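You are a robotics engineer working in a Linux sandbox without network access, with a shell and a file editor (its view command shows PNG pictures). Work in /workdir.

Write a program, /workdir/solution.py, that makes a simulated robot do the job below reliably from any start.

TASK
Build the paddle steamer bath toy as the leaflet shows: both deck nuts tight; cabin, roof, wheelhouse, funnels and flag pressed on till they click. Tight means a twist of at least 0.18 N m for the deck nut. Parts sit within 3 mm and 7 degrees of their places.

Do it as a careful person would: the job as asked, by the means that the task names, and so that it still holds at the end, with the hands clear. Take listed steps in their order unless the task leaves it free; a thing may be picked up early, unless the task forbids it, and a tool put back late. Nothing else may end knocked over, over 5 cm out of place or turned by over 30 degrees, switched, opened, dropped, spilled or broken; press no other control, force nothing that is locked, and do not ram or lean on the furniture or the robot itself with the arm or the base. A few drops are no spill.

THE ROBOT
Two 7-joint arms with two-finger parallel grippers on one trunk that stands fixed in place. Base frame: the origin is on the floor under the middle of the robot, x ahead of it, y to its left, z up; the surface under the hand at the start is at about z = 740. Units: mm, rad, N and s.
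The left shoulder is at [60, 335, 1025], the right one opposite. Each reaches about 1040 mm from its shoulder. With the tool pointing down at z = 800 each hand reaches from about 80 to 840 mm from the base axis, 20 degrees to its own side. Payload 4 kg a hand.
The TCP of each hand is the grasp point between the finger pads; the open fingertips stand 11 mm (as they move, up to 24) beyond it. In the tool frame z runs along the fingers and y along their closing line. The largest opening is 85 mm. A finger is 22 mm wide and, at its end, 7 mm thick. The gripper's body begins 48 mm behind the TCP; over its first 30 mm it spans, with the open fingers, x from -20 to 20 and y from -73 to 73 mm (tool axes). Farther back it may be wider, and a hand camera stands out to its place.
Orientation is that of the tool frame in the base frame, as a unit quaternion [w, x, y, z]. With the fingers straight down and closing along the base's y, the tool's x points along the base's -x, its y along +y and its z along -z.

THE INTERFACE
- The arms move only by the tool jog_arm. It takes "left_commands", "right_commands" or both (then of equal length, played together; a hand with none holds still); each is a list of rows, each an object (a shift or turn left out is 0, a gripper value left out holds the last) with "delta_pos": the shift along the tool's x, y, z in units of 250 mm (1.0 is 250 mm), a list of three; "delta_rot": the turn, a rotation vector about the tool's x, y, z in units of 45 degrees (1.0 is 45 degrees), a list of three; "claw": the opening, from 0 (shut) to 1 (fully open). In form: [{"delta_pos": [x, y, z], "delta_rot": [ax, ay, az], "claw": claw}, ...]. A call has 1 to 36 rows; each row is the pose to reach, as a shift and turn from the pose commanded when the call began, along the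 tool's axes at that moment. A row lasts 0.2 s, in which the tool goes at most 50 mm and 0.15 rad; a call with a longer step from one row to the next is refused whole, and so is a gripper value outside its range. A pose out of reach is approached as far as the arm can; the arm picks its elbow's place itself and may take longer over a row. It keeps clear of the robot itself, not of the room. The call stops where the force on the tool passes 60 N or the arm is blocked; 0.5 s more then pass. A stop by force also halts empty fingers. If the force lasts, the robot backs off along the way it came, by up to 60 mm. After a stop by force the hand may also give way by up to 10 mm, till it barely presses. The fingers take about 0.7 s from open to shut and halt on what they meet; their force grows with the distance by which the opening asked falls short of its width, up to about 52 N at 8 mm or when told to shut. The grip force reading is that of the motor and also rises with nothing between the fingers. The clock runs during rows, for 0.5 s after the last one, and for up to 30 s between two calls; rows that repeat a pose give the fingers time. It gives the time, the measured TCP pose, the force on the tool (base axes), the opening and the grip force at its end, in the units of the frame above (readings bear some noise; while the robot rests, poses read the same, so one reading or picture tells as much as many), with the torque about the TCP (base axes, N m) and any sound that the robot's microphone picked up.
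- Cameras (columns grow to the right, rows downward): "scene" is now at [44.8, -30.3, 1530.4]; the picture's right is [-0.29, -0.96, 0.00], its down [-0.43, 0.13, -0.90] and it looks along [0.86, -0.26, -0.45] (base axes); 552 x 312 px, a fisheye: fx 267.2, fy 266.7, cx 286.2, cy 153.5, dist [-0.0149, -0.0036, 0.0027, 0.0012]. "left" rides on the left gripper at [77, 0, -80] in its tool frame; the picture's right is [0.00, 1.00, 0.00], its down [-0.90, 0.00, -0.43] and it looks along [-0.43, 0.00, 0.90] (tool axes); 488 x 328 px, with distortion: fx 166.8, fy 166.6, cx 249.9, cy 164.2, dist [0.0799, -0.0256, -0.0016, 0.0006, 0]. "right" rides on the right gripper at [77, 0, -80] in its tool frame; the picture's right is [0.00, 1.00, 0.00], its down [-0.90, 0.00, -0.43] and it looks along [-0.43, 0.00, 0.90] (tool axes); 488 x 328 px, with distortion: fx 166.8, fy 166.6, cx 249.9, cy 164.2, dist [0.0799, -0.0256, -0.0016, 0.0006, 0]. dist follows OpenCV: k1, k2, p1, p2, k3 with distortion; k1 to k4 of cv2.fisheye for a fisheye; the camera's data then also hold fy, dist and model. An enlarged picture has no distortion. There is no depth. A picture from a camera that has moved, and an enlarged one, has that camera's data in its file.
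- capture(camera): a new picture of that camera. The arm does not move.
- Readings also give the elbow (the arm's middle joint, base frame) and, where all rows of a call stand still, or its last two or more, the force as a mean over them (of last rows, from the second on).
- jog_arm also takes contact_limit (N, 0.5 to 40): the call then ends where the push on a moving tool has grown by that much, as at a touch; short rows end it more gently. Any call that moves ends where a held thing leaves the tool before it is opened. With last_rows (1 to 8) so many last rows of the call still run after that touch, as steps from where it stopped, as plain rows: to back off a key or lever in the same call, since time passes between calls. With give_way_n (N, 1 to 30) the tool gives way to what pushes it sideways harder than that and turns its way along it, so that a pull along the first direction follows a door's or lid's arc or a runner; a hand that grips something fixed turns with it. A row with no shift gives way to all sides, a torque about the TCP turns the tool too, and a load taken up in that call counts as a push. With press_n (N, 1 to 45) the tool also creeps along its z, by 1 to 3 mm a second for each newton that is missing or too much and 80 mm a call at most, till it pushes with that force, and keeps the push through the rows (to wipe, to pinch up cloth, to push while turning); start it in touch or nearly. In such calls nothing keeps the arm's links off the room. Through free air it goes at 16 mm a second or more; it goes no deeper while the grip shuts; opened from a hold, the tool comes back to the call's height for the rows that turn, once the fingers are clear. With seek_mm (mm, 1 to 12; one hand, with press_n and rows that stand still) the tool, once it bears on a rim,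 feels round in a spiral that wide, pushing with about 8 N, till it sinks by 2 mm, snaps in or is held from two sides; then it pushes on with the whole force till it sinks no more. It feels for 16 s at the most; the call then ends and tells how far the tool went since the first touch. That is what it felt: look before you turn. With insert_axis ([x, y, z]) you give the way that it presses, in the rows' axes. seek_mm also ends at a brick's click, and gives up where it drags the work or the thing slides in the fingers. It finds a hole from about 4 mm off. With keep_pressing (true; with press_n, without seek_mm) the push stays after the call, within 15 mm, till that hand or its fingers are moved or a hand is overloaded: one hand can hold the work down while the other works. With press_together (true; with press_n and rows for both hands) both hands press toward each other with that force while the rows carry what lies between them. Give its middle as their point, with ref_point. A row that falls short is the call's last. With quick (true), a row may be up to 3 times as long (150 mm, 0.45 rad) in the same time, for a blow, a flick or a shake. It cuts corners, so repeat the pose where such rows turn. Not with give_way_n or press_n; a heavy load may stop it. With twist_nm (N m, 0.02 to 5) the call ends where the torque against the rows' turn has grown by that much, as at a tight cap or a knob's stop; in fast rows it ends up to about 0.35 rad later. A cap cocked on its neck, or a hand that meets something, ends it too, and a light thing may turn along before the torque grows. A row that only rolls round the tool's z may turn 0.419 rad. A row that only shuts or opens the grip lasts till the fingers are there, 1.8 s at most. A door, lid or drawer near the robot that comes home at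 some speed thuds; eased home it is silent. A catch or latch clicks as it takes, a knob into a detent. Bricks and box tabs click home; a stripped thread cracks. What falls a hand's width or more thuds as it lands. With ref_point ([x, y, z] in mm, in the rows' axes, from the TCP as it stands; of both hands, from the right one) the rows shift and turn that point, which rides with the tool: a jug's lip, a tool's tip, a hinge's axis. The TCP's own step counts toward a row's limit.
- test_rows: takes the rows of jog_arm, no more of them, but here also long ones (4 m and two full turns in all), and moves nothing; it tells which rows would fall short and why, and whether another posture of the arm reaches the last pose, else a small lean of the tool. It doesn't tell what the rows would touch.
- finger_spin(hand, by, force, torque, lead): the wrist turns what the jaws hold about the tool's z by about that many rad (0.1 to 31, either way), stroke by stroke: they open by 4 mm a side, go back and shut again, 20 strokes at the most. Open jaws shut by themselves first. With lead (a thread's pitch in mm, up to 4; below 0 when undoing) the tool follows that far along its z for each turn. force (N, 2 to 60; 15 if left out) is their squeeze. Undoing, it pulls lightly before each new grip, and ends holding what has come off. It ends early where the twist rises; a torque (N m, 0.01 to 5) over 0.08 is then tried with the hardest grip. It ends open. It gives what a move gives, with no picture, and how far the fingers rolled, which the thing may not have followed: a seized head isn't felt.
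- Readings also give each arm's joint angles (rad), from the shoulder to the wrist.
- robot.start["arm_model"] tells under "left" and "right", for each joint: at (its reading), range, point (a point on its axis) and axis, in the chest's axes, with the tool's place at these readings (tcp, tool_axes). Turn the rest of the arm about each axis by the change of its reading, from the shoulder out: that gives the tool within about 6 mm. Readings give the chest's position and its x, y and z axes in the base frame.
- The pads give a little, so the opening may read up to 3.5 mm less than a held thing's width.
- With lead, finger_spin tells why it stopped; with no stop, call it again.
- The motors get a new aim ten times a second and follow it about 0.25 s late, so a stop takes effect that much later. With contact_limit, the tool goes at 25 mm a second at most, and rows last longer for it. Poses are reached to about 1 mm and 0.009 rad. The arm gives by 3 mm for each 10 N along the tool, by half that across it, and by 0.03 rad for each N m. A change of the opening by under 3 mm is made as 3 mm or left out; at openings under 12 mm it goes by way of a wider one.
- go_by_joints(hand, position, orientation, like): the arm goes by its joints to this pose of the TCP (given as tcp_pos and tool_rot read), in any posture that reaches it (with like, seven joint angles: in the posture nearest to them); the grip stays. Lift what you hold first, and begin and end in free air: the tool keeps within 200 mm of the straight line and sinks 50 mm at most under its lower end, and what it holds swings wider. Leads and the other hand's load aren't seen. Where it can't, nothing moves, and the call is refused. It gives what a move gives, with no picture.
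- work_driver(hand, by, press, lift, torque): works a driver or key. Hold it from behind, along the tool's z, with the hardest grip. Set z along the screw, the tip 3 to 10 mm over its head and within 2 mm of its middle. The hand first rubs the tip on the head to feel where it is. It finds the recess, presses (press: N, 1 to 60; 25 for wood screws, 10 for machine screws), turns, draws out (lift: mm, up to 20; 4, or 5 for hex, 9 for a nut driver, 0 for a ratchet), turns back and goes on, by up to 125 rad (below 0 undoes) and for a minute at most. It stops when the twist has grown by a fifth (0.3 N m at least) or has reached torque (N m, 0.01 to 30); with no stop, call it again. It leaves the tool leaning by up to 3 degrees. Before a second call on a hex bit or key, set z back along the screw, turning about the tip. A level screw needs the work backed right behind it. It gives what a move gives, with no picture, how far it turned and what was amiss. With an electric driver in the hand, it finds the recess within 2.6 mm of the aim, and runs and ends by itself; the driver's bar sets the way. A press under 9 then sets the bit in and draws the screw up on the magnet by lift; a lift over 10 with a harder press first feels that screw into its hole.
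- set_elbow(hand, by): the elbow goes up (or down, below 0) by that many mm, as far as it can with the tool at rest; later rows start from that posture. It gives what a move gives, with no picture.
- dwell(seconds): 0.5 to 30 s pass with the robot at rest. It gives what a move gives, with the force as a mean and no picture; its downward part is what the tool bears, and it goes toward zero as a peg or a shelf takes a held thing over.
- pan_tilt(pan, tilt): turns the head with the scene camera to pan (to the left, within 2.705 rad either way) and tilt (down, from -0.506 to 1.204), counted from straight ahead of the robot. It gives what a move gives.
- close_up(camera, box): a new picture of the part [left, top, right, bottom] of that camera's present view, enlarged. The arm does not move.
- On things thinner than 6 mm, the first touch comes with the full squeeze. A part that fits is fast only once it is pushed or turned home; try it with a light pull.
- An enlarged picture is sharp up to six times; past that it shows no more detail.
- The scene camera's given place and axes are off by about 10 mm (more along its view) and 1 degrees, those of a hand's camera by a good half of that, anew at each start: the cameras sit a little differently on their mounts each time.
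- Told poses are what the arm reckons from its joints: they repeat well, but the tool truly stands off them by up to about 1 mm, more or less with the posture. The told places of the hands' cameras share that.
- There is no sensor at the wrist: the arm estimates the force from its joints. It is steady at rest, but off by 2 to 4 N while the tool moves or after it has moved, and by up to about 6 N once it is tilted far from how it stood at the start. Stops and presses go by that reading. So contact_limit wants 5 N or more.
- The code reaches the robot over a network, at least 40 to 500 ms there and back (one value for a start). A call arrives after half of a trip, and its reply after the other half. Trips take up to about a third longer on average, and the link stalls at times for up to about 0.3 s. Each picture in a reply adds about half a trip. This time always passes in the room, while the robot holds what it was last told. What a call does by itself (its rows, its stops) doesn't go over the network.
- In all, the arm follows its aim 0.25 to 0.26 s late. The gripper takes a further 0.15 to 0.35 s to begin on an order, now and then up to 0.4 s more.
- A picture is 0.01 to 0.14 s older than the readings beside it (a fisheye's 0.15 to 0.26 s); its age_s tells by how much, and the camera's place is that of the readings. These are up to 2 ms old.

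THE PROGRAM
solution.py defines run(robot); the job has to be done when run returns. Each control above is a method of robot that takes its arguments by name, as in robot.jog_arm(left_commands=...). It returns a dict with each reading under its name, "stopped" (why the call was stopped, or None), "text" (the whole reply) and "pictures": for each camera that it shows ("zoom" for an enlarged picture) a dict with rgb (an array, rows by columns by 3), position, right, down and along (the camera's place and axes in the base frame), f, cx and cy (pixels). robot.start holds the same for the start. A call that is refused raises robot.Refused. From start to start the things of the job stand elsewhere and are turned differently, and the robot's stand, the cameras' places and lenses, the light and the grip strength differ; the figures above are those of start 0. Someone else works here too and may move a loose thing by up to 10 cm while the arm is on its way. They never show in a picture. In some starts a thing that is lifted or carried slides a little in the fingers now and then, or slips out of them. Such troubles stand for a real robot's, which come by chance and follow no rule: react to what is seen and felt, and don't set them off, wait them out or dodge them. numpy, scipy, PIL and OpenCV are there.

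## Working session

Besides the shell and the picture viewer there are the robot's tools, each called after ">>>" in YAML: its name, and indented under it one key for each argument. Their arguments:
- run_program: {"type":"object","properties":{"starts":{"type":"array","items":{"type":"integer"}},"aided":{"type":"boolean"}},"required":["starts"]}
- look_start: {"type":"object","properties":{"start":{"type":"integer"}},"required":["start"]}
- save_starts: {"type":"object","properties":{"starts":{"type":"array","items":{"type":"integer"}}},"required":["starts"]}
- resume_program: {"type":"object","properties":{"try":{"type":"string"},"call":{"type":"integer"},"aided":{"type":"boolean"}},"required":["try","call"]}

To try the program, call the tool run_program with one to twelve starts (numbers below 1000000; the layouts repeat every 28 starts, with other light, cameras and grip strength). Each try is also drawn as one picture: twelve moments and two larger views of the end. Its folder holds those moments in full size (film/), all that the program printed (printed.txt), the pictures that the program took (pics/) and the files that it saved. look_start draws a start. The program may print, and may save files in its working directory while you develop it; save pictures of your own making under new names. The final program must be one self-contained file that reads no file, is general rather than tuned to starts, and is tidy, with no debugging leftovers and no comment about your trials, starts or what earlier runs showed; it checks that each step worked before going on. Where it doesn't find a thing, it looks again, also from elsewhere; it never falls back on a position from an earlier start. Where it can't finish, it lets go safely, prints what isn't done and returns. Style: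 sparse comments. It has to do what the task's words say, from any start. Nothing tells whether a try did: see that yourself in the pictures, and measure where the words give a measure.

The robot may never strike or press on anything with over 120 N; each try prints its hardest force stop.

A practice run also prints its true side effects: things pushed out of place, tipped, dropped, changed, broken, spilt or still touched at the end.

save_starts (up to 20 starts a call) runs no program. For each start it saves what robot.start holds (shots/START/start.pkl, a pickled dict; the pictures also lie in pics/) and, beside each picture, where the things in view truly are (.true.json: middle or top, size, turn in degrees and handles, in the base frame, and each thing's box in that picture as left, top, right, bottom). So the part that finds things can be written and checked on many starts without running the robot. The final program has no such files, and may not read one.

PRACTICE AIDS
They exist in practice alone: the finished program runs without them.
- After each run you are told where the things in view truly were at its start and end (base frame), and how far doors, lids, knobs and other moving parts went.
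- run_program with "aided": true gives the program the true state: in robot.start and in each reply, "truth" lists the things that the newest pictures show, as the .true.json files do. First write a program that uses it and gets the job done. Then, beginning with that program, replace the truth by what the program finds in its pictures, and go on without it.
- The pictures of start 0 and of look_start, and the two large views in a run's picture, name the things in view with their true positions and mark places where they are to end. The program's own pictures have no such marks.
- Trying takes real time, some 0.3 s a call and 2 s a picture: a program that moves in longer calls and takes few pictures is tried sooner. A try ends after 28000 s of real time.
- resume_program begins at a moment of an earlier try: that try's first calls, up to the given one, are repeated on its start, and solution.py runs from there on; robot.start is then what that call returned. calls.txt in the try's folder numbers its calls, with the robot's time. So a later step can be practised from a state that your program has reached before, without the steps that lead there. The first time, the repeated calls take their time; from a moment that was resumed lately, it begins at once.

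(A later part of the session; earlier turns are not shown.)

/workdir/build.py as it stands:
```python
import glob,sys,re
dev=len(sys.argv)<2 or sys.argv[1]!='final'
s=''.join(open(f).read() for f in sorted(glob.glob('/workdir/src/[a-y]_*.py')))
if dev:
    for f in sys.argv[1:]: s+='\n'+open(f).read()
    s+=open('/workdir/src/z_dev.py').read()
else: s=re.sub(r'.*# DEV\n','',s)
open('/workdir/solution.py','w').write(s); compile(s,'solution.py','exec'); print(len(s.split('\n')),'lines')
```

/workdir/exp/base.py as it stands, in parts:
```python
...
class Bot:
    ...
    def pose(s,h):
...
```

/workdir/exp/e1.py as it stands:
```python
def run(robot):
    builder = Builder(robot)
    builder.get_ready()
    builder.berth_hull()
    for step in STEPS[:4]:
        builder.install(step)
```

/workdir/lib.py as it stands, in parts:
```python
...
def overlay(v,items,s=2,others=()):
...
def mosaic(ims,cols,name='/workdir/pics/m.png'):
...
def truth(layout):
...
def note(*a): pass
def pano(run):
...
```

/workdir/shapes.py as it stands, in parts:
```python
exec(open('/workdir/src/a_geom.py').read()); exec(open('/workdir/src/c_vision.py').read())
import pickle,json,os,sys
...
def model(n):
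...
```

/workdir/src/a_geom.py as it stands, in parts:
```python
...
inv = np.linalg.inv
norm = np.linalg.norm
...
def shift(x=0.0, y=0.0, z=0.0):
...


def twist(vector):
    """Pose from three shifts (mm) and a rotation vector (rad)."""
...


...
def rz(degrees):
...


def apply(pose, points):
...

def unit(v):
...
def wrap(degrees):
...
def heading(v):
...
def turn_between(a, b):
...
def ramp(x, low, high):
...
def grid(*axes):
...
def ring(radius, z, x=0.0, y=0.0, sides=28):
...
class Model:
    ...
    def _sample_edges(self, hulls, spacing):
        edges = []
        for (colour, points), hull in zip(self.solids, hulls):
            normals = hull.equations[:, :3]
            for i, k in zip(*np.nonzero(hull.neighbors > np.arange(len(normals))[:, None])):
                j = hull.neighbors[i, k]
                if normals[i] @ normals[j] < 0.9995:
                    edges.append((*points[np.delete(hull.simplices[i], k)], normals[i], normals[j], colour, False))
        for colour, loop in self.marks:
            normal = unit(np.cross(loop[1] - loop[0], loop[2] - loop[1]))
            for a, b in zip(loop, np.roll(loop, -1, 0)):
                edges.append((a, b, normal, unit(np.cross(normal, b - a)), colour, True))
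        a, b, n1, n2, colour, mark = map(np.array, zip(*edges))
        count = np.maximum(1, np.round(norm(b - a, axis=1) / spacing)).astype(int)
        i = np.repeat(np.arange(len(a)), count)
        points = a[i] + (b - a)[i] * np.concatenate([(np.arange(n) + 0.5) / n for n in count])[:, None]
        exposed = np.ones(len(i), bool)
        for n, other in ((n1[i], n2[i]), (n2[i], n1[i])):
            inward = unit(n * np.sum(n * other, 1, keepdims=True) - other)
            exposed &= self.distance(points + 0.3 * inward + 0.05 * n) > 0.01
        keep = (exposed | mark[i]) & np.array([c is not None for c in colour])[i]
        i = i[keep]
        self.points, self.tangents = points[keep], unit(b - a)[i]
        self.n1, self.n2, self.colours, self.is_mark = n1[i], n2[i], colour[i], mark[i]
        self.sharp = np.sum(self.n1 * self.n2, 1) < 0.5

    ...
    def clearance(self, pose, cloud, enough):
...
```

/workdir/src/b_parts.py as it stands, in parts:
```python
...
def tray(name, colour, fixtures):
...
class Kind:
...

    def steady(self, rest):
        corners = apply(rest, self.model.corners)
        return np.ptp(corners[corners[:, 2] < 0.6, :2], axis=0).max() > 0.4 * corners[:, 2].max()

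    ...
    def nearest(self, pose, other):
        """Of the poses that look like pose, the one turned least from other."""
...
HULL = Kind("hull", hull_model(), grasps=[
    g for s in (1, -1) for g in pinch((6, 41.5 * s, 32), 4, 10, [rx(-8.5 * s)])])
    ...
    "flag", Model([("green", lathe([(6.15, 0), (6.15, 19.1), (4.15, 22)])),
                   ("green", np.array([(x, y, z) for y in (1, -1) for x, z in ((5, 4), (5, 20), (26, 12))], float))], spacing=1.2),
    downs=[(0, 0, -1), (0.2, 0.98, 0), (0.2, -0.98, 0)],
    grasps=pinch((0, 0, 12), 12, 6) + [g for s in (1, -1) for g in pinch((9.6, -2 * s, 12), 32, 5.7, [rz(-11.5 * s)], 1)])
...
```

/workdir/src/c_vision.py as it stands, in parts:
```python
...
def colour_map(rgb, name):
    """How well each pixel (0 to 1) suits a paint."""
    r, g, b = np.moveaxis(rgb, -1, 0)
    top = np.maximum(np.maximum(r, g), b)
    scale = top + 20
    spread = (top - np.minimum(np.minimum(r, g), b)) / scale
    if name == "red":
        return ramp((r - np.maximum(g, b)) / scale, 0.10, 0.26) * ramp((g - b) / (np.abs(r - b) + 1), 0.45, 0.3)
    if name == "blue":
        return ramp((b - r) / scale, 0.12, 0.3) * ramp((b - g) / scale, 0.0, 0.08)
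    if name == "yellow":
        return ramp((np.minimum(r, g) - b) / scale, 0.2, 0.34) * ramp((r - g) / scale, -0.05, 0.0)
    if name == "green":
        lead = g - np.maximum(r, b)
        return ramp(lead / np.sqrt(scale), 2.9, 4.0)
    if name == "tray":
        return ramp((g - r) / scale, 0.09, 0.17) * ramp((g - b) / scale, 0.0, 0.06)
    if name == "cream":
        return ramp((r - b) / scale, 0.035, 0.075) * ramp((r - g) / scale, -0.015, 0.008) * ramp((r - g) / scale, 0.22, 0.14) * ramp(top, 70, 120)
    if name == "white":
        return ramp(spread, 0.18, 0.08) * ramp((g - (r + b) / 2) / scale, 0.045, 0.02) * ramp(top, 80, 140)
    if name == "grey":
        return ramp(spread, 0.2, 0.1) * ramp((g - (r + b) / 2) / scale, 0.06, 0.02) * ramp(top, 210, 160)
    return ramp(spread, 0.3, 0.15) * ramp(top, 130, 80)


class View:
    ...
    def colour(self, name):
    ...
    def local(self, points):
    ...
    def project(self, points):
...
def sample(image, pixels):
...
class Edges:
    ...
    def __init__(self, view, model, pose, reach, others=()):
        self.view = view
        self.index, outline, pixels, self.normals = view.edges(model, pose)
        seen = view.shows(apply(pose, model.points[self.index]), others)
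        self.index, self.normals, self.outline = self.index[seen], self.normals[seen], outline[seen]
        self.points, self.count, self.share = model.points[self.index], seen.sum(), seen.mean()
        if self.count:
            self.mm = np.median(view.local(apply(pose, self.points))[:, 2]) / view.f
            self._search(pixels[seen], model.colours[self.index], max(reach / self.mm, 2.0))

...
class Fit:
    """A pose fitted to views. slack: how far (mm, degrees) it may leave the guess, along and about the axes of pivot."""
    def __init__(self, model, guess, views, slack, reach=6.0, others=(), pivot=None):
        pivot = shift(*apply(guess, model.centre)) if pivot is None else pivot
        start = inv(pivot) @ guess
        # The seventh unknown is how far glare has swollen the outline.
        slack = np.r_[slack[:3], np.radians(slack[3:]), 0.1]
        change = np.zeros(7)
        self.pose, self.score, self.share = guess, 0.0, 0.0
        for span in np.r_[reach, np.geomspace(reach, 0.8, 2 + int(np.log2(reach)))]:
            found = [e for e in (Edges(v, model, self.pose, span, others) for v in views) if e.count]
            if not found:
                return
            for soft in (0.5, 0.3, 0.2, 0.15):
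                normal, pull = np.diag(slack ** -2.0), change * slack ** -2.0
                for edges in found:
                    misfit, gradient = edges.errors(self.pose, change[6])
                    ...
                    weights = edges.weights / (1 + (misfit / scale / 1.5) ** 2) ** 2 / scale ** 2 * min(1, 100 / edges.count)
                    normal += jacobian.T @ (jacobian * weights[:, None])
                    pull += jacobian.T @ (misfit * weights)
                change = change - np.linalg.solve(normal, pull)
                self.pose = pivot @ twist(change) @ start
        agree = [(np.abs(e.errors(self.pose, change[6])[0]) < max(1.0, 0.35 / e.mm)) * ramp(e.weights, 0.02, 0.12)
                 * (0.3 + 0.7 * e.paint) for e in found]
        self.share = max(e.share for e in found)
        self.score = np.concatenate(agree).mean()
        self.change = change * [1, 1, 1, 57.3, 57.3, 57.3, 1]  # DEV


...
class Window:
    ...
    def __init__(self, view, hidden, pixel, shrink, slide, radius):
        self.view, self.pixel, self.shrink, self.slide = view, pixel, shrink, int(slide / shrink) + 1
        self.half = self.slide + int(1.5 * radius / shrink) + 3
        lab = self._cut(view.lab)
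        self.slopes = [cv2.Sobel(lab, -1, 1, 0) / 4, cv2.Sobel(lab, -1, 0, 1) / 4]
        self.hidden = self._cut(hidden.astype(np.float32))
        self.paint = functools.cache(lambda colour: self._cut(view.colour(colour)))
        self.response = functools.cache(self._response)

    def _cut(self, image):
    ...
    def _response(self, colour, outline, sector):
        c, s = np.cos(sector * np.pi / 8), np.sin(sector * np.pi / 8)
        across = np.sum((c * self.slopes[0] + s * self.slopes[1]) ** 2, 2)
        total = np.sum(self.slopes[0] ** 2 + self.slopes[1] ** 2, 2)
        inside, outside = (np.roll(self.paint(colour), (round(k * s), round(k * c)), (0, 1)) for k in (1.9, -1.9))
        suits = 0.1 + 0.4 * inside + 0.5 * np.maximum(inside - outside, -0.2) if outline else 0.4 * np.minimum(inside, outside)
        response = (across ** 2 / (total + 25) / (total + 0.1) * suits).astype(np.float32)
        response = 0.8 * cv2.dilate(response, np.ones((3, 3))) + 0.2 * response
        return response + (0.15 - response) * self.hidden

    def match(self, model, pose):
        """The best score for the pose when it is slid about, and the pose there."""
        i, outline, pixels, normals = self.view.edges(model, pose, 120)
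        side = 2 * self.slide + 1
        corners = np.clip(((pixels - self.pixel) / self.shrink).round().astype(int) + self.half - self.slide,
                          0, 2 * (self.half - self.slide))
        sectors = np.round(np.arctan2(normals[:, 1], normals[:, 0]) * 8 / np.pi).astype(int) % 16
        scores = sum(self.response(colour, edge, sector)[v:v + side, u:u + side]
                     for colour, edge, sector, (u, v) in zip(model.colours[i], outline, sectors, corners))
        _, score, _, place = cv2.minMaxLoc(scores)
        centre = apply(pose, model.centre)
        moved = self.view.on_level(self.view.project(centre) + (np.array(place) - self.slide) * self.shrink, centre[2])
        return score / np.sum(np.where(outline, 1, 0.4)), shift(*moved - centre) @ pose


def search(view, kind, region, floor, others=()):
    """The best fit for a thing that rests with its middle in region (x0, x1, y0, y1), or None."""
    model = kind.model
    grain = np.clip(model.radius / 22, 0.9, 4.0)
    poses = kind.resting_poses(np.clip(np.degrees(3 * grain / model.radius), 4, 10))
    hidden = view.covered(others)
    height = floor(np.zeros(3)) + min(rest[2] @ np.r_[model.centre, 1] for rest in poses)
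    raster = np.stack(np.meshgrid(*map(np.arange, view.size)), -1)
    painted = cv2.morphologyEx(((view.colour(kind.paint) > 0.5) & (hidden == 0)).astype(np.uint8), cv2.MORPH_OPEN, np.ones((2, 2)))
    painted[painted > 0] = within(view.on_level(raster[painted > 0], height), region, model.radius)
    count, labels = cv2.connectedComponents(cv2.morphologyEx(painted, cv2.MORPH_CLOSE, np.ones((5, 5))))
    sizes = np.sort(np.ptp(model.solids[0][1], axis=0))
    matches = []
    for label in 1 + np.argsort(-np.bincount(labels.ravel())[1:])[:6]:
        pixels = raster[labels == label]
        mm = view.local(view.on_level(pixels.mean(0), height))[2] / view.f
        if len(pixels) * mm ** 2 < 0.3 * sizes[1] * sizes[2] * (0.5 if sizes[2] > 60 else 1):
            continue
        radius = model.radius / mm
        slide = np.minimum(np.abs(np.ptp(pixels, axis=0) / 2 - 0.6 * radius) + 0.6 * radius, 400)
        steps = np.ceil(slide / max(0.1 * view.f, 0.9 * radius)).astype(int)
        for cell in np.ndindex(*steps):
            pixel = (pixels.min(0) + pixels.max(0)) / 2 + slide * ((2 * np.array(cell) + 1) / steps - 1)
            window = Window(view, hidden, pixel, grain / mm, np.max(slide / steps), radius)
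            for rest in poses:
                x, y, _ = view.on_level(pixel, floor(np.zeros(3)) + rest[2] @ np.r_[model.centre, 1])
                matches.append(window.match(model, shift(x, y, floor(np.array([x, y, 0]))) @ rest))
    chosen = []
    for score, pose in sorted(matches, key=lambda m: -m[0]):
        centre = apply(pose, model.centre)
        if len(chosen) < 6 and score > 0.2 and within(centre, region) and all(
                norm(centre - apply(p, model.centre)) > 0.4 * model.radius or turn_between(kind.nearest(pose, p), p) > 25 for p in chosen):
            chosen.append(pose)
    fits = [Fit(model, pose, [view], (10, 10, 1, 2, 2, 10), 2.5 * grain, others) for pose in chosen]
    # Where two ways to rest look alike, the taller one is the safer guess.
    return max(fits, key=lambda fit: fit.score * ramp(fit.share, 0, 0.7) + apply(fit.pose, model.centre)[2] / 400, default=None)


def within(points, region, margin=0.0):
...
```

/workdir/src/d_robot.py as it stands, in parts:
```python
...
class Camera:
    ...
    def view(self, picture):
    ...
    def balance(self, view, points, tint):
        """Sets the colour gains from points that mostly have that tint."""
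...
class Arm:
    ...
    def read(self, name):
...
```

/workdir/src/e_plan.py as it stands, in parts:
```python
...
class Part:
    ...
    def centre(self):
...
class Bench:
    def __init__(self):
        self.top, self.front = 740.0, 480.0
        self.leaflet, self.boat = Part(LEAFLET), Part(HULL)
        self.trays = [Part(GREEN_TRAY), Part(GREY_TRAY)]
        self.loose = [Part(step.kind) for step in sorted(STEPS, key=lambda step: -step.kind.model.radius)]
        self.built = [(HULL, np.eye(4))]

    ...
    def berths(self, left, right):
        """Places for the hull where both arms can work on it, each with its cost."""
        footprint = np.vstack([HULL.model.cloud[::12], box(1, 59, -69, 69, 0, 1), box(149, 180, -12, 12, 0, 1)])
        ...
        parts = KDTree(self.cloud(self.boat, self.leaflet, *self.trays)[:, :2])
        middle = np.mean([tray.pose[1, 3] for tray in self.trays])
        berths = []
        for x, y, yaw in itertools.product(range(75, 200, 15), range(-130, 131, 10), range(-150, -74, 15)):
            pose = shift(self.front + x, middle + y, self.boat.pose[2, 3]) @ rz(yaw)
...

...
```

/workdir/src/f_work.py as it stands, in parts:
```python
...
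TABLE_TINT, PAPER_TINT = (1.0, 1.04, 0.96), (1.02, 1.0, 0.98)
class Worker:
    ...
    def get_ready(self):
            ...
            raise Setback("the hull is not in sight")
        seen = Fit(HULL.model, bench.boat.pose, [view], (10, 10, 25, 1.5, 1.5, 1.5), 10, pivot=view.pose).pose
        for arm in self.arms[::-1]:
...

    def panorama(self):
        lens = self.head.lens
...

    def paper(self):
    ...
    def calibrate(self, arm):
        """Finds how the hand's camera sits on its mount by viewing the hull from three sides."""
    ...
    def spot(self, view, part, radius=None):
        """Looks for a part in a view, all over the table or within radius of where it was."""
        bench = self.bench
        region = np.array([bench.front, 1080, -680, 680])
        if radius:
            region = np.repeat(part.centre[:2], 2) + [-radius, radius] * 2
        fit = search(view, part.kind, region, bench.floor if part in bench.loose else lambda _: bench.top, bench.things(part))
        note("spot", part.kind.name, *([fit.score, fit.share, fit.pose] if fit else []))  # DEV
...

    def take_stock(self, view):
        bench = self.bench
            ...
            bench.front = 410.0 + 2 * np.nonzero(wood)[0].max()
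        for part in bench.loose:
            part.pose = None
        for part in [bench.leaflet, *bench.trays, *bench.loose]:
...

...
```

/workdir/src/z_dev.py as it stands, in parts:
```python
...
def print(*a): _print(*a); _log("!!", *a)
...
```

View /workdir/pics/m.png

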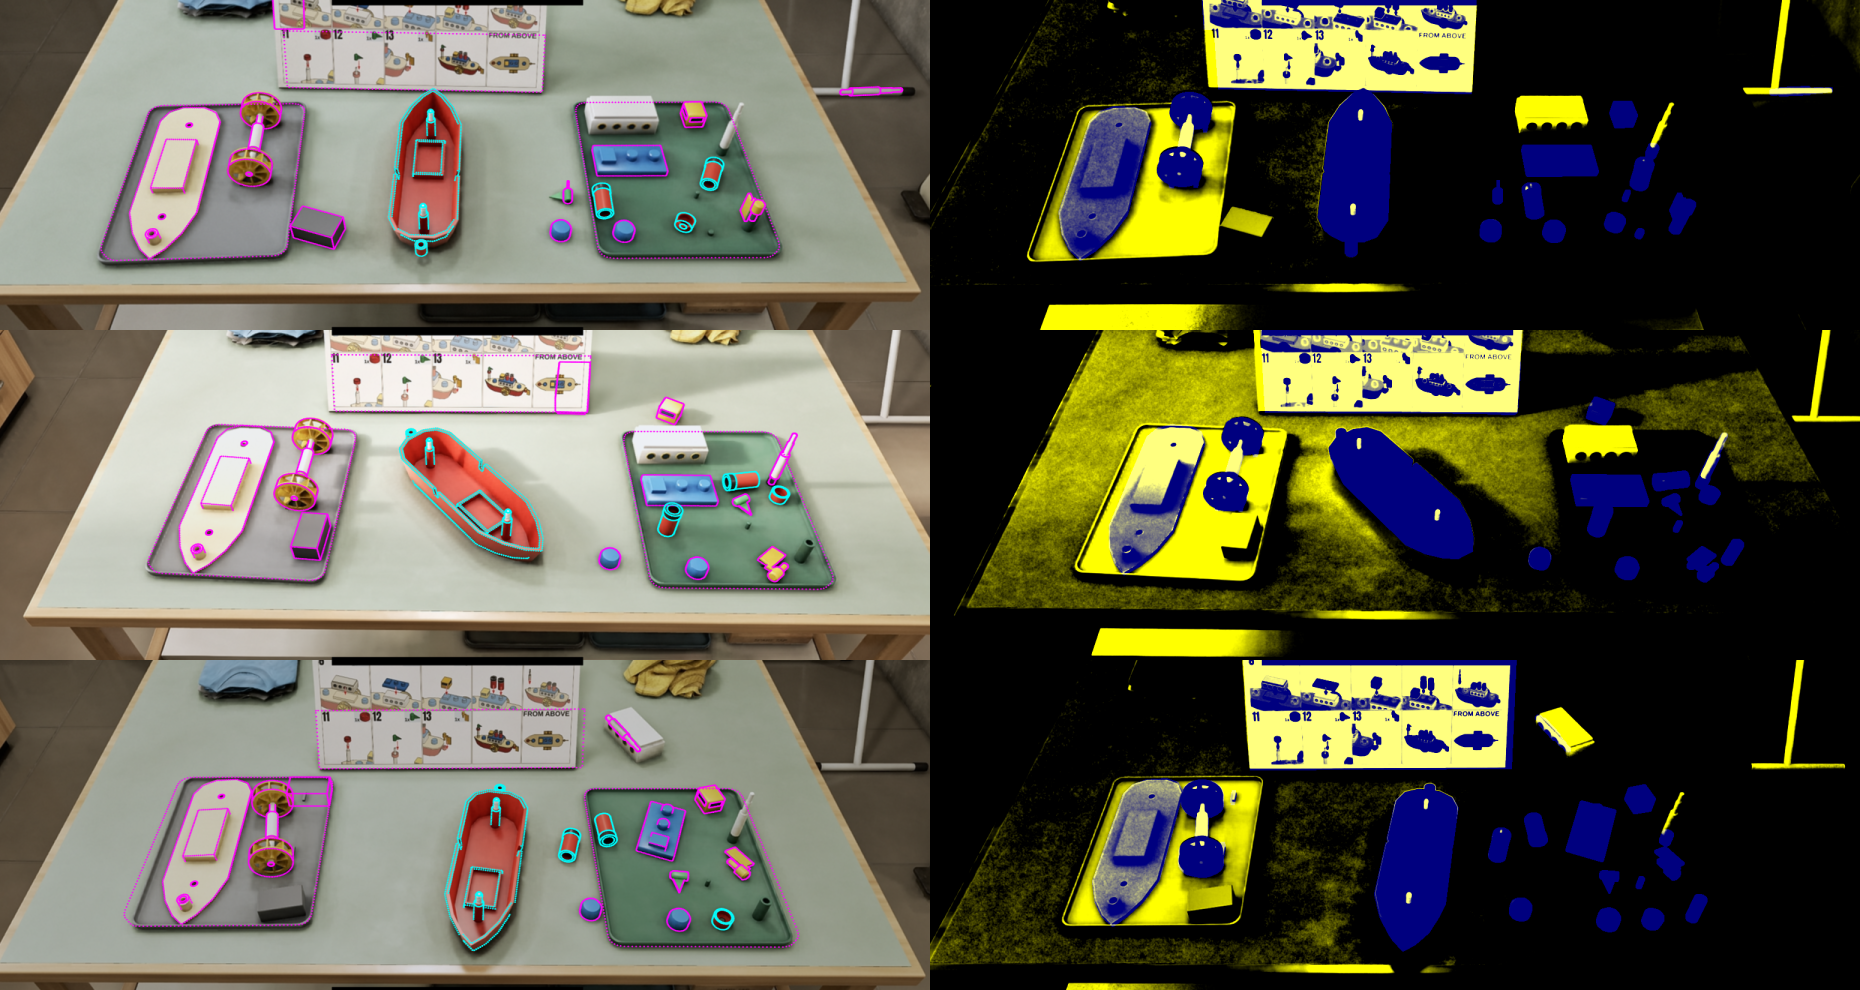

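```bash
cd /workdir && python3 - <<'EOF'
p='src/c_vision.py'; s=open(p).read()
s=s.replace('''        return ramp(spread, 0.18, 0.08) * ramp((g - (r + b) / 2) / scale, 0.045, 0.02) * ramp(top, 80, 140)''',
'''        tinge = (g - (r + b) / 2) / scale
        return (ramp(spread, 0.18, 0.08) * ramp(tinge, 0.045, 0.02) * ramp(top, 80, 140)
                + ramp(spread, 0.24, 0.16) * ramp(tinge, 0.13, 0.08) * ramp(top, 40, 80)) / 2''')
s=s.replace('(view.colour(kind.paint) > 0.5)','(view.colour(kind.paint) > 0.7)')
s=s.replace('''        if len(chosen) < 6 and score > 0.2 and within(centre, region) and all(
                norm(centre - apply(p, model.centre)) > 0.4 * model.radius or turn_between(kind.nearest(pose, p), p) > 25 for p in chosen):
            chosen.append(pose)
''','''        if len(chosen) == 7 or score < 0.2:
            break
        new = all(norm(centre - apply(p, model.centre)) > 0.4 * model.radius or turn_between(kind.nearest(pose, p), p) > 25 for p in chosen)
        if new and within(centre, region) and all(other.clearance(at, apply(pose, model.cloud), 0) > -9 for other, at in others):
            chosen.append(pose)
''')
open(p,'w').write(s)
p='src/e_plan.py'; s=open(p).read()
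s=s.replace('self.top, self.front = 740.0, 480.0','self.top, self.area = 740.0, np.array([480.0, 1080, -680, 680])')
s=s.replace('self.front','self.area[0]').replace('middle = np.mean([tray.pose[1, 3] for tray in self.trays])','middle = self.area[2:].mean()')
open(p,'w').write(s)
p='src/f_work.py'; s=open(p).read()
a=s.index('        seen = Fit(HULL.model, bench.boat.pose'); b=s.index('    def panorama')
s=s[:a]+'''        seen = bench.boat.centre
        for arm in self.arms[::-1]:
            self.calibrate(arm)
        self.calibrate_head(view, seen)
        self.find_table(self.head.view(picture))
        self.take_stock(self.head.view(picture))

    def calibrate_head(self, view, seen):
        """Corrects the head's camera so that it sees the hull where the hands do."""
        boat = self.bench.boat
        turn = np.cross(*unit(view.local(np.array([boat.centre, seen]))))
        guess = view.pose @ twist(np.r_[0, 0, 0, turn]) @ inv(view.pose) @ boat.pose
        fit = Fit(HULL.model, guess, [view], (10, 10, 25, 1, 1, 1.5), 10, pivot=view.pose)
        self.head.mount = inv(view.told) @ boat.pose @ inv(fit.pose) @ view.pose
        note("head", self.head.mount, self.head.gains, fit.score)  # DEV

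'''+s[b:]
s=s.replace('''        region = np.array([bench.front, 1080, -680, 680])
        if radius:
            region = np.repeat(part.centre[:2], 2) + [-radius, radius] * 2
''','''        region = np.repeat(part.centre[:2], 2) + [-radius, radius] * 2 if radius else bench.area
''')
a=s.index('    def take_stock'); b=s.index('        for part in bench.loose:\n            part.pose = None')
s=s[:a]+'''    def find_table(self, view):
        """Finds the wooden edging at the front and the sides."""
        bench = self.bench
        for side, across, along in ((0, range(620, 420, -2), range(-400, 401, 40)),
                                    (2, range(-400, -780, -2), range(540, 900, 20)), (3, range(400, 780, 2), range(540, 900, 20))):
            strip = grid(across, along, [bench.top])[:, [1, 0, 2] if side else [0, 1, 2]]
            wood = np.median(sample(view.colour("cream"), view.project(strip).reshape(len(across), -1, 2)), 1) > 0.5
            if wood.any():
                bench.area[side] = across[np.argmax(wood)]

    def take_stock(self, view):
        bench = self.bench
'''+s[b:]
open(p,'w').write(s)
p='src/e_plan.py'; s=open(p).read()
s=s.replace('range(75, 200, 15)','range(65, 190, 15)').replace('self.area[0] + 5','self.area[0] - 5').replace('self.area[0], 110, 50','self.area[0], 100, 40').replace('self.area[0] + 70','self.area[0] + 60').replace('self.area[0], 130, 70','self.area[0], 120, 60')
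open(p,'w').write(s)
EOF
python3 -c "
from lib import *
print([t for t in truth(7) if 'hull' in t['name']])"
cat > t_survey.py <<'EOF'
from lib import *
import lib
ims=[]
class R: start=dict(pictures=dict(left=0,right=0,scene=0))
for run in sys.argv[1:]:
    pic=pano(run); w=Worker(R); b=w.bench; tr=truth(int(run.split('start')[1])); out=[]
    def nt(*a):
        if a[0]=='spot': out.append(a[1].split()[-1][:5]+(' %.2f'%a[2] if len(a)>2 else ' NONE'))
    w.head.balance(w.head.view(pic), grid(range(540, 860, 10), range(-560, 561, 10), [b.top]), TABLE_TINT)
    w.spot(w.head.view(pic),b.leaflet); w.head.balance(w.head.view(pic),w.paper(),PAPER_TINT); v=w.head.view(pic)
    w.spot(v,b.boat); seen=b.boat.centre; t=[t for t in tr if 'hull' in t['name']][0]
    yaw=heading(b.boat.pose[:3,0]); k=[k for k in t if 'turn' in k or 'yaw' in k][0]; yaw+=wrap(2*(t[k]-yaw))/2
    b.boat.pose=shift(*t['centre'][:2],740)@rz(yaw)@shift(-8); w.calibrate_head(v,seen); v=w.head.view(pic)
    lib.note=nt; t0=time.time(); w.find_table(v); w.take_stock(v); lib.note=lambda *a:0
    print(run,b.area,'%.0fs'%(time.time()-t0),'|'.join(out)); 
    e={p:min([p.centre-t['centre'] for t in tr if p.kind.name.split()[-1]==t['name'].split()[-1]],key=norm,default=None) for p in b.loose if p.pose is not None}
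    print('   far:',[(p.kind.name,x.round().tolist()) for p,x in e.items() if x is not None and norm(x)>5],'missing',[p.kind.name for p in b.loose if p.pose is None])
    im=overlay(v,[(p.kind.model,p.pose) for p in [b.leaflet,b.boat,*b.trays,*b.loose] if p.pose is not None],1); ims.append(im[50:600,150:1600])
mosaic(ims[:3],1)
EOF
(python3 t_survey.py runs/012_start3? runs/011_start3[234] > /tmp/a.txt 2>&1 &  python3 t_survey.py runs/011_start36 runs/011_start5? ; wait; cat /tmp/a.txt)
```

```text
[{'name': 'steamer hull', 'centre': [676.0, 31.0, 770.0], 'size': [296.0, 90.0, 60.0], 'yaw': 178.0, 'tilt': 0, 'foot_top_z': [740.0, 800.0], 'box': [341, 151, 404, 242]}]
runs/011_start36 [ 504. 1080. -576.  400.] 8s leafl 0.84|tray 0.94|tray 0.59|deck 0.73|axle 0.70|cabin 0.52|roof 0.84|mast 0.88|block 0.66|rudde 0.94|funne 0.78|funne 0.67|wheel 0.96|flag 0.63|nut 1.00|nut 1.00|baske 0.79
   far: [('cabin roof', [-8.0, 3.0, -0.0])] missing []
runs/011_start56 [ 504. 1080. -572.  400.] 7s leafl 0.71|tray 0.91|tray 0.68|deck 0.78|axle 0.83|cabin 0.49|roof 0.96|mast 0.74|block 0.47|rudde 0.81|funne 0.82|funne 0.65|wheel 0.91|flag 0.53|nut 0.99|nut 0.99|baske 0.81
   far: [('cabin roof', [-7.0, 5.0, -0.0]), ('ballast block', [-11.0, -5.0, 5.0])] missing []
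runs/011_start57 [ 504. 1080. -526.  418.] 8s leafl 0.69|tray 0.71|tray 0.69|deck 0.18|axle 0.83|cabin 0.63|roof 0.98|mast 0.33|block 0.87|rudde 0.53|funne 0.82|funne 0.66|wheel 0.93|flag 0.59|nut 1.00|nut 0.95|baske 0.76
   far: [('cabin roof', [-8.0, 2.0, -1.0]), ('ballast block', [4.0, 3.0, -5.0]), ('rudder', [7.0, 2.0, -2.0])] missing ['deck', 'mast']
runs/011_start58 [ 504. 1080. -576.  400.] 9s leafl 0.74|tray 0.69|tray 0.50|deck 0.54|axle 0.78|cabin 0.64|roof 0.97|mast 0.81|block 0.49|rudde 0.96|funne 0.84|funne 0.78|wheel 0.91|flag 0.60|nut 1.00|nut 1.00|baske 0.76
   far: [('cabin roof', [-9.0, 3.0, -1.0]), ('ballast block', [-3.0, -3.0, 5.0])] missing []
runs/011_start59 [ 504. 1080. -478.  466.] 8s leafl 0.85|tray 0.83|tray 0.61|deck 0.17|axle 0.73|cabin 0.58|roof 0.93|mast 0.84|block 0.66|rudde 0.97|funne 0.76|funne 0.65|wheel 0.93|flag 0.60|nut 1.00|nut 1.00|baske 0.68
   far: [('cabin roof', [-5.0, 2.0, -1.0]), ('rudder', [5.0, -2.0, -2.0]), ('wheelhouse', [5.0, 1.0, -0.0])] missing ['deck']
runs/012_start35 [ 504. 1080. -578.  400.] 8s leafl 0.73|tray 0.75|tray 0.61|deck 0.81|axle 0.83|cabin 0.63|roof 0.98|mast 0.85|block 0.59|rudde 0.52|funne 0.66|funne 0.64|wheel 0.88|flag 0.50|nut 1.00|nut 1.00|baske 0.76
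   far: [('cabin roof', [-6.0, 3.0, -1.0]), ('ballast block', [-4.0, -1.0, 4.0]), ('rudder', [9.0, 2.0, -2.0]), ('lookout basket', [-1.0, 0.0, 5.0])] missing []
runs/012_start38 [ 504. 1080. -628.  546.] 9s leafl 0.76|tray 0.73|tray 0.60|deck 0.75|axle 0.76|cabin 0.63|roof 0.90|mast 0.30|block 0.63|rudde 0.92|funne 0.78|funne 0.73|wheel 0.86|flag 0.65|nut 1.00|nut 0.90|baske 0.74
   far: [('cabin roof', [-7.0, 4.0, -0.0]), ('funnel', [-5.0, -8.0, 1.0]), ('lookout basket', [-2.0, 2.0, 5.0])] missing ['mast']
runs/011_start32 [ 504. 1080. -626.  400.] 9s leafl 0.64|tray 0.77|tray 0.51|deck 0.53|axle 0.82|cabin 0.68|roof 0.93|mast 0.63|block 0.72|rudde 0.82|funne 0.83|funne 0.77|wheel 0.68|flag 0.66|nut 1.00|nut 1.00|baske 0.64
   far: [('cabin roof', [-8.0, 3.0, -1.0])] missing []
runs/011_start33 [ 504. 1080. -478.  454.] 7s leafl 0.77|tray 0.78|tray 0.62|deck 0.17|axle 0.76|cabin 0.56|roof 0.97|mast 0.79|block 0.57|rudde 0.96|funne 0.76|funne 0.70|wheel 0.92|flag 0.54|nut 1.00|nut 0.97|baske 0.73
   far: [('cabin roof', [-7.0, 1.0, -1.0])] missing ['deck']
runs/011_start34 [ 504. 1080. -576.  400.] 8s leafl 0.79|tray 0.81|tray 0.65|deck 0.73|axle 0.80|cabin 0.61|roof 0.94|mast 0.85|block 0.73|rudde 0.94|funne 0.68|funne 0.65|wheel 0.91|flag 0.67|nut 1.00|nut 1.00|baske 0.78
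   far: [('cabin roof', [-9.0, 3.0, -1.0]), ('deck nut', [-8.0, 4.0, 5.0]), ('lookout basket', [-3.0, 2.0, 5.0])] missing []
```

```bash
cd /workdir && python3 - <<'EOF'
p='src/f_work.py'; s=open(p).read()
s=s.replace('range(540, 900, 20)','range(540, 1200, 20)')
open(p,'w').write(s)
p='src/a_geom.py'; s=open(p).read()
s=s.replace('self.points, self.tangents = points[keep], unit(b - a)[i]','self.points, self.tangents, self.lengths = points[keep], unit(b - a)[i], (norm(b - a, axis=1) / count)[i]')
open(p,'w').write(s)
p='src/c_vision.py'; s=open(p).read()
s=s.replace('''        if self.count:
            self.mm =''','''        sight = unit(apply(inv(pose), view.pose[:3, 3]) - self.points)
        self.lengths = model.lengths[self.index] * norm(np.cross(sight, model.tangents[self.index]), axis=1)
        if self.count:
            self.mm =''')
s=s.replace('''        self.score = np.concatenate(agree).mean()
''','''        lengths = np.concatenate([e.lengths for e in found])
        self.score = np.average(np.concatenate(agree), weights=lengths)
        self.evidence = (self.score - 0.25) * lengths.sum()
''')
s=s.replace('self.pose, self.score, self.share = guess, 0.0, 0.0','self.pose, self.score, self.share, self.evidence = guess, 0.0, 0.0, 0.0')
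s=s.replace('fit.score * ramp(fit.share, 0, 0.7) + apply(fit.pose, model.centre)[2] / 400','fit.evidence * (400 + apply(fit.pose, model.centre)[2] - height)')
s=s.replace('[1:])[:6]:','[1:])[:8]:').replace('< 0.3 * sizes[1] * sizes[2] * (0.5 if sizes[2] > 60 else 1)','< 0.15 * sizes[1] * sizes[2]')
open(p,'w').write(s)
EOF
cat > ts.sh <<'EOF'
python3 t_survey.py runs/012_start3? runs/011_start3[2347] > /tmp/a.txt 2>&1 &  python3 t_survey.py runs/011_start36 runs/011_start5? ; wait; cat /tmp/a.txt
EOF
sh ts.sh
```

```text
runs/011_start36 [ 504. 1080. -576.  594.] 8s leafl 0.84|tray 0.95|tray 0.61|deck 0.74|axle 0.73|cabin 0.51|roof 0.84|mast 0.87|block 0.66|rudde 0.95|funne 0.76|funne 0.69|wheel 0.97|flag 0.60|nut 1.00|nut 1.00|baske 0.79
   far: [] missing []
runs/011_start56 [ 504. 1080. -572.  598.] 8s leafl 0.71|tray 0.91|tray 0.69|deck 0.79|axle 0.84|cabin 0.49|roof 0.92|mast 0.72|block 0.47|rudde 0.81|funne 0.78|funne 0.64|wheel 0.91|flag 0.55|nut 0.99|nut 0.99|baske 0.82
   far: [('ballast block', [-11.0, -5.0, 5.0])] missing []
runs/011_start57 [ 504. 1080. -524.  650.] 10s leafl 0.69|tray 0.71|tray 0.69|deck 0.69|axle 0.84|cabin 0.61|roof 0.88|mast 0.84|block 0.82|rudde 0.54|funne 0.65|funne 0.80|wheel 0.92|flag 0.59|nut 1.00|nut 0.94|baske 0.76
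   far: [('rudder', [286.0, 168.0, -6.0])] missing []
runs/011_start58 [ 504. 1080. -576.  596.] 10s leafl 0.74|tray 0.70|tray 0.48|deck 0.54|axle 0.79|cabin 0.61|roof 0.90|mast 0.80|block 0.52|rudde 0.97|funne 0.81|funne 0.76|wheel 0.91|flag 0.62|nut 1.00|nut 1.00|baske 0.76
   far: [] missing []
runs/011_start59 [ 504. 1080. -476.  694.] 9s leafl 0.85|tray 0.83|tray 0.59|deck 0.78|axle 0.72|cabin 0.56|roof 0.89|mast 0.83|block 0.67|rudde 0.98|funne 0.73|funne 0.64|wheel 0.94|flag 0.55|nut 1.00|nut 1.00|baske 0.62
   far: [('rudder', [5.0, -2.0, -2.0]), ('wheelhouse', [5.0, 1.0, -0.0])] missing []
runs/012_start35 [ 504. 1080. -576.  598.] 9s leafl 0.72|tray 0.75|tray 0.58|deck 0.82|axle 0.84|cabin 0.61|roof 0.90|mast 0.84|block 0.61|rudde 0.52|funne 0.65|funne 0.62|wheel 0.89|flag 0.47|nut 1.00|nut 1.00|baske 0.74
   far: [('ballast block', [-4.0, -1.0, 4.0]), ('rudder', [9.0, 2.0, -2.0])] missing []
runs/012_start38 [ 504. 1080. -628.  546.] 10s leafl 0.76|tray 0.73|tray 0.61|deck 0.75|axle 0.77|cabin 0.60|roof 0.83|mast 0.78|block 0.68|rudde 0.92|funne 0.79|funne 0.79|wheel 0.85|flag 0.67|nut 1.00|nut 0.81|baske 0.77
   far: [('deck nut', [-6.0, 3.0, 5.0])] missing []
runs/011_start32 [ 504. 1080. -626.  546.] 11s leafl 0.64|tray 0.76|tray 0.49|deck 0.53|axle 0.84|cabin 0.67|roof 0.83|mast 0.60|block 0.72|rudde 0.84|funne 0.84|funne 0.76|wheel 0.70|flag 0.66|nut 1.00|nut 0.72|baske 0.63
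   far: [] missing []
runs/011_start33 [ 504. 1080. -476.  698.] 8s leafl 0.77|tray 0.77|tray 0.60|deck 0.79|axle 0.76|cabin 0.52|roof 0.92|mast 0.78|block 0.59|rudde 0.96|funne 0.74|funne 0.66|wheel 0.94|flag 0.49|nut 1.00|nut 0.97|baske 0.70
   far: [] missing []
runs/011_start34 [ 504. 1080. -576.  598.] 9s leafl 0.79|tray 0.80|tray 0.63|deck 0.74|axle 0.82|cabin 0.59|roof 0.87|mast 0.84|block 0.74|rudde 0.96|funne 0.67|funne 0.65|wheel 0.91|flag 0.68|nut 1.00|nut 1.00|baske 0.77
   far: [('deck nut', [-8.0, 4.0, 5.0])] missing []
runs/011_start37 [ 504. 1080. -624.  548.] 8s leafl 0.65|tray 0.77|tray 0.64|deck 0.79|axle 0.74|cabin 0.55|roof 0.88|mast 0.83|block 0.55|rudde 0.97|funne 0.83|funne 0.70|wheel 0.73|flag 0.77|nut 1.00|nut 0.71|baske 0.72
   far: [('deck nut', [-9.0, 6.0, 5.0]), ('deck nut', [-5.0, 3.0, 5.0])] missing []
```

```bash
cd /workdir && cat > t1.py <<'EOF'
from lib import *
exec(open('t_survey.py').read().split('for run in')[0])
def prep(run):
    pic=pano(run); w=Worker(R); b=w.bench; tr=truth(int(run.split('start')[1]))
    w.head.balance(w.head.view(pic), grid(range(540, 860, 10), range(-560, 561, 10), [b.top]), TABLE_TINT)
    w.spot(w.head.view(pic),b.leaflet); w.head.balance(w.head.view(pic),w.paper(),PAPER_TINT); v=w.head.view(pic)
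    w.spot(v,b.boat); seen=b.boat.centre; t=[t for t in tr if 'hull' in t['name']][0]
    yaw=heading(b.boat.pose[:3,0]); yaw+=wrap(2*(t['yaw']-yaw))/2
    b.boat.pose=shift(*t['centre'][:2],740)@rz(yaw)@shift(-8); w.calibrate_head(v,seen); v=w.head.view(pic); w.find_table(v); w.take_stock(v)
    return w,v,tr
for run,names in [('runs/011_start57',['rudder']),('runs/012_start35',['rudder','block','flag']),('runs/011_start37',['nut']),('runs/011_start56',['block','cabin'])]:
    w,v,tr=prep(run); b=w.bench
    a=overlay(v,[],3); c=overlay(v,[(p.kind.model,p.pose) for p in b.loose if p.pose is not None],3)
    for t in tr:
        if t['name'].split()[-1] in names:
            print(t); q=(v.project(np.array(t['centre']))*3).astype(int); ims+=[x[q[1]-120:q[1]+120,q[0]-150:q[0]+150] for x in (a,c)]
mosaic(ims,6)
EOF
python3 t1.py
```

```text
{'name': 'steamer rudder', 'centre': [598.0, -346.0, 771.0], 'size': [37.0, 14.0, 50.0], 'yaw': 0.0, 'tilt': 2, 'foot_top_z': [745.0, 796.0], 'box': [203, 160, 215, 177]}
{'name': 'ballast block', 'centre': [583.0, 174.0, 753.0], 'size': [60.0, 36.0, 26.0], 'yaw': 72.0, 'tilt': 0, 'foot_top_z': [740.0, 766.0], 'box': [412, 157, 451, 180]}
{'name': 'steamer rudder', 'centre': [598.0, -396.0, 771.0], 'size': [37.0, 14.0, 50.0], 'yaw': 0.0, 'tilt': 2, 'foot_top_z': [745.0, 796.0], 'box': [205, 174, 214, 186]}
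{'name': 'mast flag', 'centre': [642.0, -152.0, 744.0], 'size': [32.0, 12.0, 22.0], 'yaw': 89.0, 'tilt': 90, 'foot_top_z': [735.0, 753.0], 'box': [293, 182, 304, 191]}
{'name': 'deck nut', 'centre': [595.0, -296.0, 752.0], 'size': [27.0, 26.0, 17.0], 'yaw': 88.0, 'tilt': 0, 'foot_top_z': [744.0, 761.0], 'box': [251, 174, 261, 186]}
{'name': 'deck nut', 'centre': [669.0, -440.0, 752.0], 'size': [27.0, 26.0, 17.0], 'yaw': 164.0, 'tilt': 0, 'foot_top_z': [744.0, 761.0], 'box': [199, 197, 210, 208]}
{'name': 'ballast block', 'centre': [588.0, 243.0, 757.0], 'size': [60.0, 36.0, 26.0], 'yaw': -79.0, 'tilt': 0, 'foot_top_z': [744.0, 770.0], 'box': [517, 135, 530, 155]}
{'name': 'steamer cabin', 'centre': [945.0, -292.0, 758.0], 'size': [100.0, 52.0, 36.0], 'yaw': 25.0, 'tilt': 0, 'foot_top_z': [740.0, 776.0], 'box': [267, 234, 295, 267]}
```

View /workdir/pics/m.png

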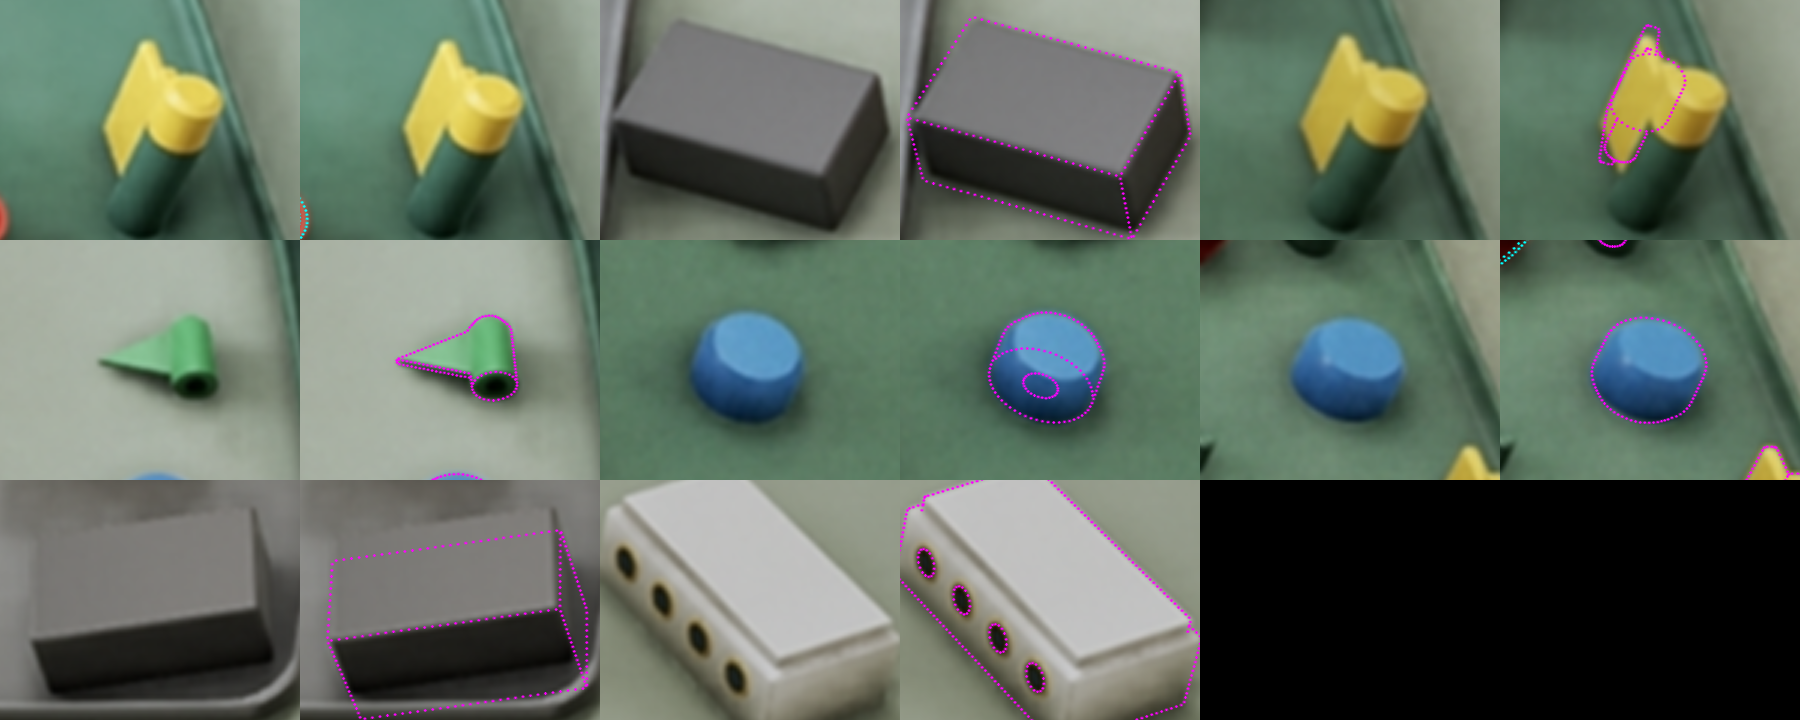

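```bash
cd /workdir && python3 - <<'EOF'
p='src/a_geom.py'; s=open(p).read()
s=s.replace('self.n1 * self.n2, 1) < 0.5','self.n1 * self.n2, 1) < 0.6')
open(p,'w').write(s)
p='src/c_vision.py'; s=open(p).read()
s=s.replace('(self.score - 0.25)','(self.score - 0.35)')
s=s.replace('''    # Where two ways to rest look alike, the taller one is the safer guess.
    return max(fits, key=lambda fit: fit.evidence * (400 + apply(fit.pose, model.centre)[2] - height), default=None)''',
'''    return max(fits, key=lambda fit: fit.evidence * (1.25 if kind.rests_as_usual(fit.pose) else 1), default=None)''')
s=s.replace('''        return response + (0.15 - response) * self.hidden
''','''        return np.dstack([response * self.open, (1 if outline else 0.4) * self.open])
''')
s=s.replace('self.hidden = self._cut(hidden.astype(np.float32))','self.open = self._cut((hidden == 0).astype(np.float32))')
s=s.replace('''        scores = sum(self.response(colour, edge, sector)[v:v + side, u:u + side]
                     for colour, edge, sector, (u, v) in zip(model.colours[i], outline, sectors, corners))
        _, score, _, place = cv2.minMaxLoc(scores)
''','''        sums = sum(self.response(colour, edge, sector)[v:v + side, u:u + side]
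                   for colour, edge, sector, (u, v) in zip(model.colours[i], outline, sectors, corners))
        most = np.sum(np.where(outline, 1, 0.4))
        _, score, _, place = cv2.minMaxLoc(sums[..., 0] / np.maximum(0.8 * sums[..., 1] + 0.2 * most, 0.6 * most))
''')
s=s.replace('return score / np.sum(np.where(outline, 1, 0.4)), shift','return score, shift')
open(p,'w').write(s)
p='src/b_parts.py'; s=open(p).read()
s=s.replace('''    def steady(self''','''    def rests_as_usual(self, pose):
        return np.max((self.rests[0] @ self.turns)[:, 2, :3] @ pose[2, :3]) > 0.9

    def steady(self''')
s=s.replace('''(26, 12))], float))], spacing=1.2),''','''(26, 12))], float))],
                  [("green", ring(3.4, 0)[::-1])], 1.2),''')
open(p,'w').write(s)
EOF
sh ts.sh; python3 build.py exp/e1.py
```

```text
runs/011_start36 [ 504. 1080. -576.  594.] 10s leafl 0.84|tray 0.95|tray 0.61|deck 0.74|axle 0.73|cabin 0.51|roof 0.81|mast 0.87|block 0.66|rudde 0.95|funne 0.76|funne 0.69|wheel 0.97|flag 0.56|nut 0.96|nut 0.94|baske 0.79
   far: [] missing []
runs/011_start56 [ 504. 1080. -572.  598.] 9s leafl 0.71|tray 0.91|tray 0.69|deck 0.79|axle 0.84|cabin 0.44|roof 0.87|mast 0.73|block 0.38|rudde 0.81|funne 0.78|funne 0.64|wheel 0.91|flag 0.54|nut 0.96|nut 0.95|baske 0.82
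   far: [('cabin', [-337.0, 688.0, 4.0])] missing ['ballast block']
runs/011_start57 [ 504. 1080. -524.  650.] 10s leafl 0.69|tray 0.71|tray 0.69|deck 0.69|axle 0.84|cabin 0.61|roof 0.84|mast 0.84|block 0.82|rudde 0.83|funne 0.65|funne 0.80|wheel 0.94|flag 0.59|nut 0.89|nut 0.85|baske 0.76
   far: [] missing []
runs/011_start58 [ 504. 1080. -576.  596.] 11s leafl 0.74|tray 0.70|tray 0.48|deck 0.54|axle 0.79|cabin 0.61|roof 0.85|mast 0.81|block 0.52|rudde 0.97|funne 0.81|funne 0.76|wheel 0.91|flag 0.60|nut 0.94|nut 0.93|baske 0.76
   far: [] missing []
runs/011_start59 [ 504. 1080. -476.  694.] 9s leafl 0.85|tray 0.83|tray 0.59|deck 0.78|axle 0.72|cabin 0.56|roof 0.83|mast 0.83|block 0.37|rudde 0.94|funne 0.73|funne 0.64|wheel 0.94|flag 0.55|nut 0.95|nut 0.94|baske 0.62
   far: [('rudder', [-9.0, 6.0, 18.0]), ('wheelhouse', [5.0, 1.0, -0.0])] missing ['ballast block']
runs/012_start35 [ 504. 1080. -576.  598.] 10s leafl 0.72|tray 0.75|tray 0.58|deck 0.82|axle 0.84|cabin 0.61|roof 0.87|mast 0.84|block 0.61|rudde 0.89|funne 0.65|funne 0.62|wheel 0.89|flag 0.42|nut 0.94|nut 0.92|baske 0.74
   far: [('ballast block', [-4.0, -1.0, 4.0]), ('rudder', [4.0, -3.0, -2.0])] missing []
runs/012_start38 [ 504. 1080. -628.  546.] 11s leafl 0.76|tray 0.73|tray 0.61|deck 0.75|axle 0.77|cabin 0.60|roof 0.80|mast 0.77|block 0.68|rudde 0.92|funne 0.79|funne 0.79|wheel 0.85|flag 0.65|nut 0.94|nut 0.85|baske 0.67
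   far: [] missing []
runs/011_start32 [ 504. 1080. -626.  546.] 11s leafl 0.64|tray 0.76|tray 0.49|deck 0.53|axle 0.83|cabin 0.67|roof 0.80|mast 0.78|block 0.72|rudde 0.85|funne 0.84|funne 0.76|wheel 0.70|flag 0.64|nut 0.93|nut 0.94|baske 0.63
   far: [] missing []
runs/011_start33 [ 504. 1080. -476.  698.] 9s leafl 0.77|tray 0.77|tray 0.60|deck 0.79|axle 0.75|cabin 0.54|roof 0.87|mast 0.78|block 0.59|rudde 0.96|funne 0.74|funne 0.66|wheel 0.92|flag 0.47|nut 0.94|nut 0.94|baske 0.70
   far: [] missing []
runs/011_start34 [ 504. 1080. -576.  598.] 10s leafl 0.79|tray 0.80|tray 0.63|deck 0.74|axle 0.82|cabin 0.59|roof 0.81|mast 0.84|block 0.38|rudde 0.96|funne 0.67|funne 0.65|wheel 0.91|flag 0.65|nut 0.94|nut 0.93|baske 0.77
   far: [] missing ['ballast block']
runs/011_start37 [ 504. 1080. -624.  548.] 9s leafl 0.65|tray 0.77|tray 0.64|deck 0.79|axle 0.74|cabin 0.55|roof 0.83|mast 0.83|block 0.35|rudde 0.97|funne 0.83|funne 0.70|wheel 0.73|flag 0.75|nut 0.97|nut 0.92|baske 0.72
   far: [] missing ['ballast block']
1413 lines
```

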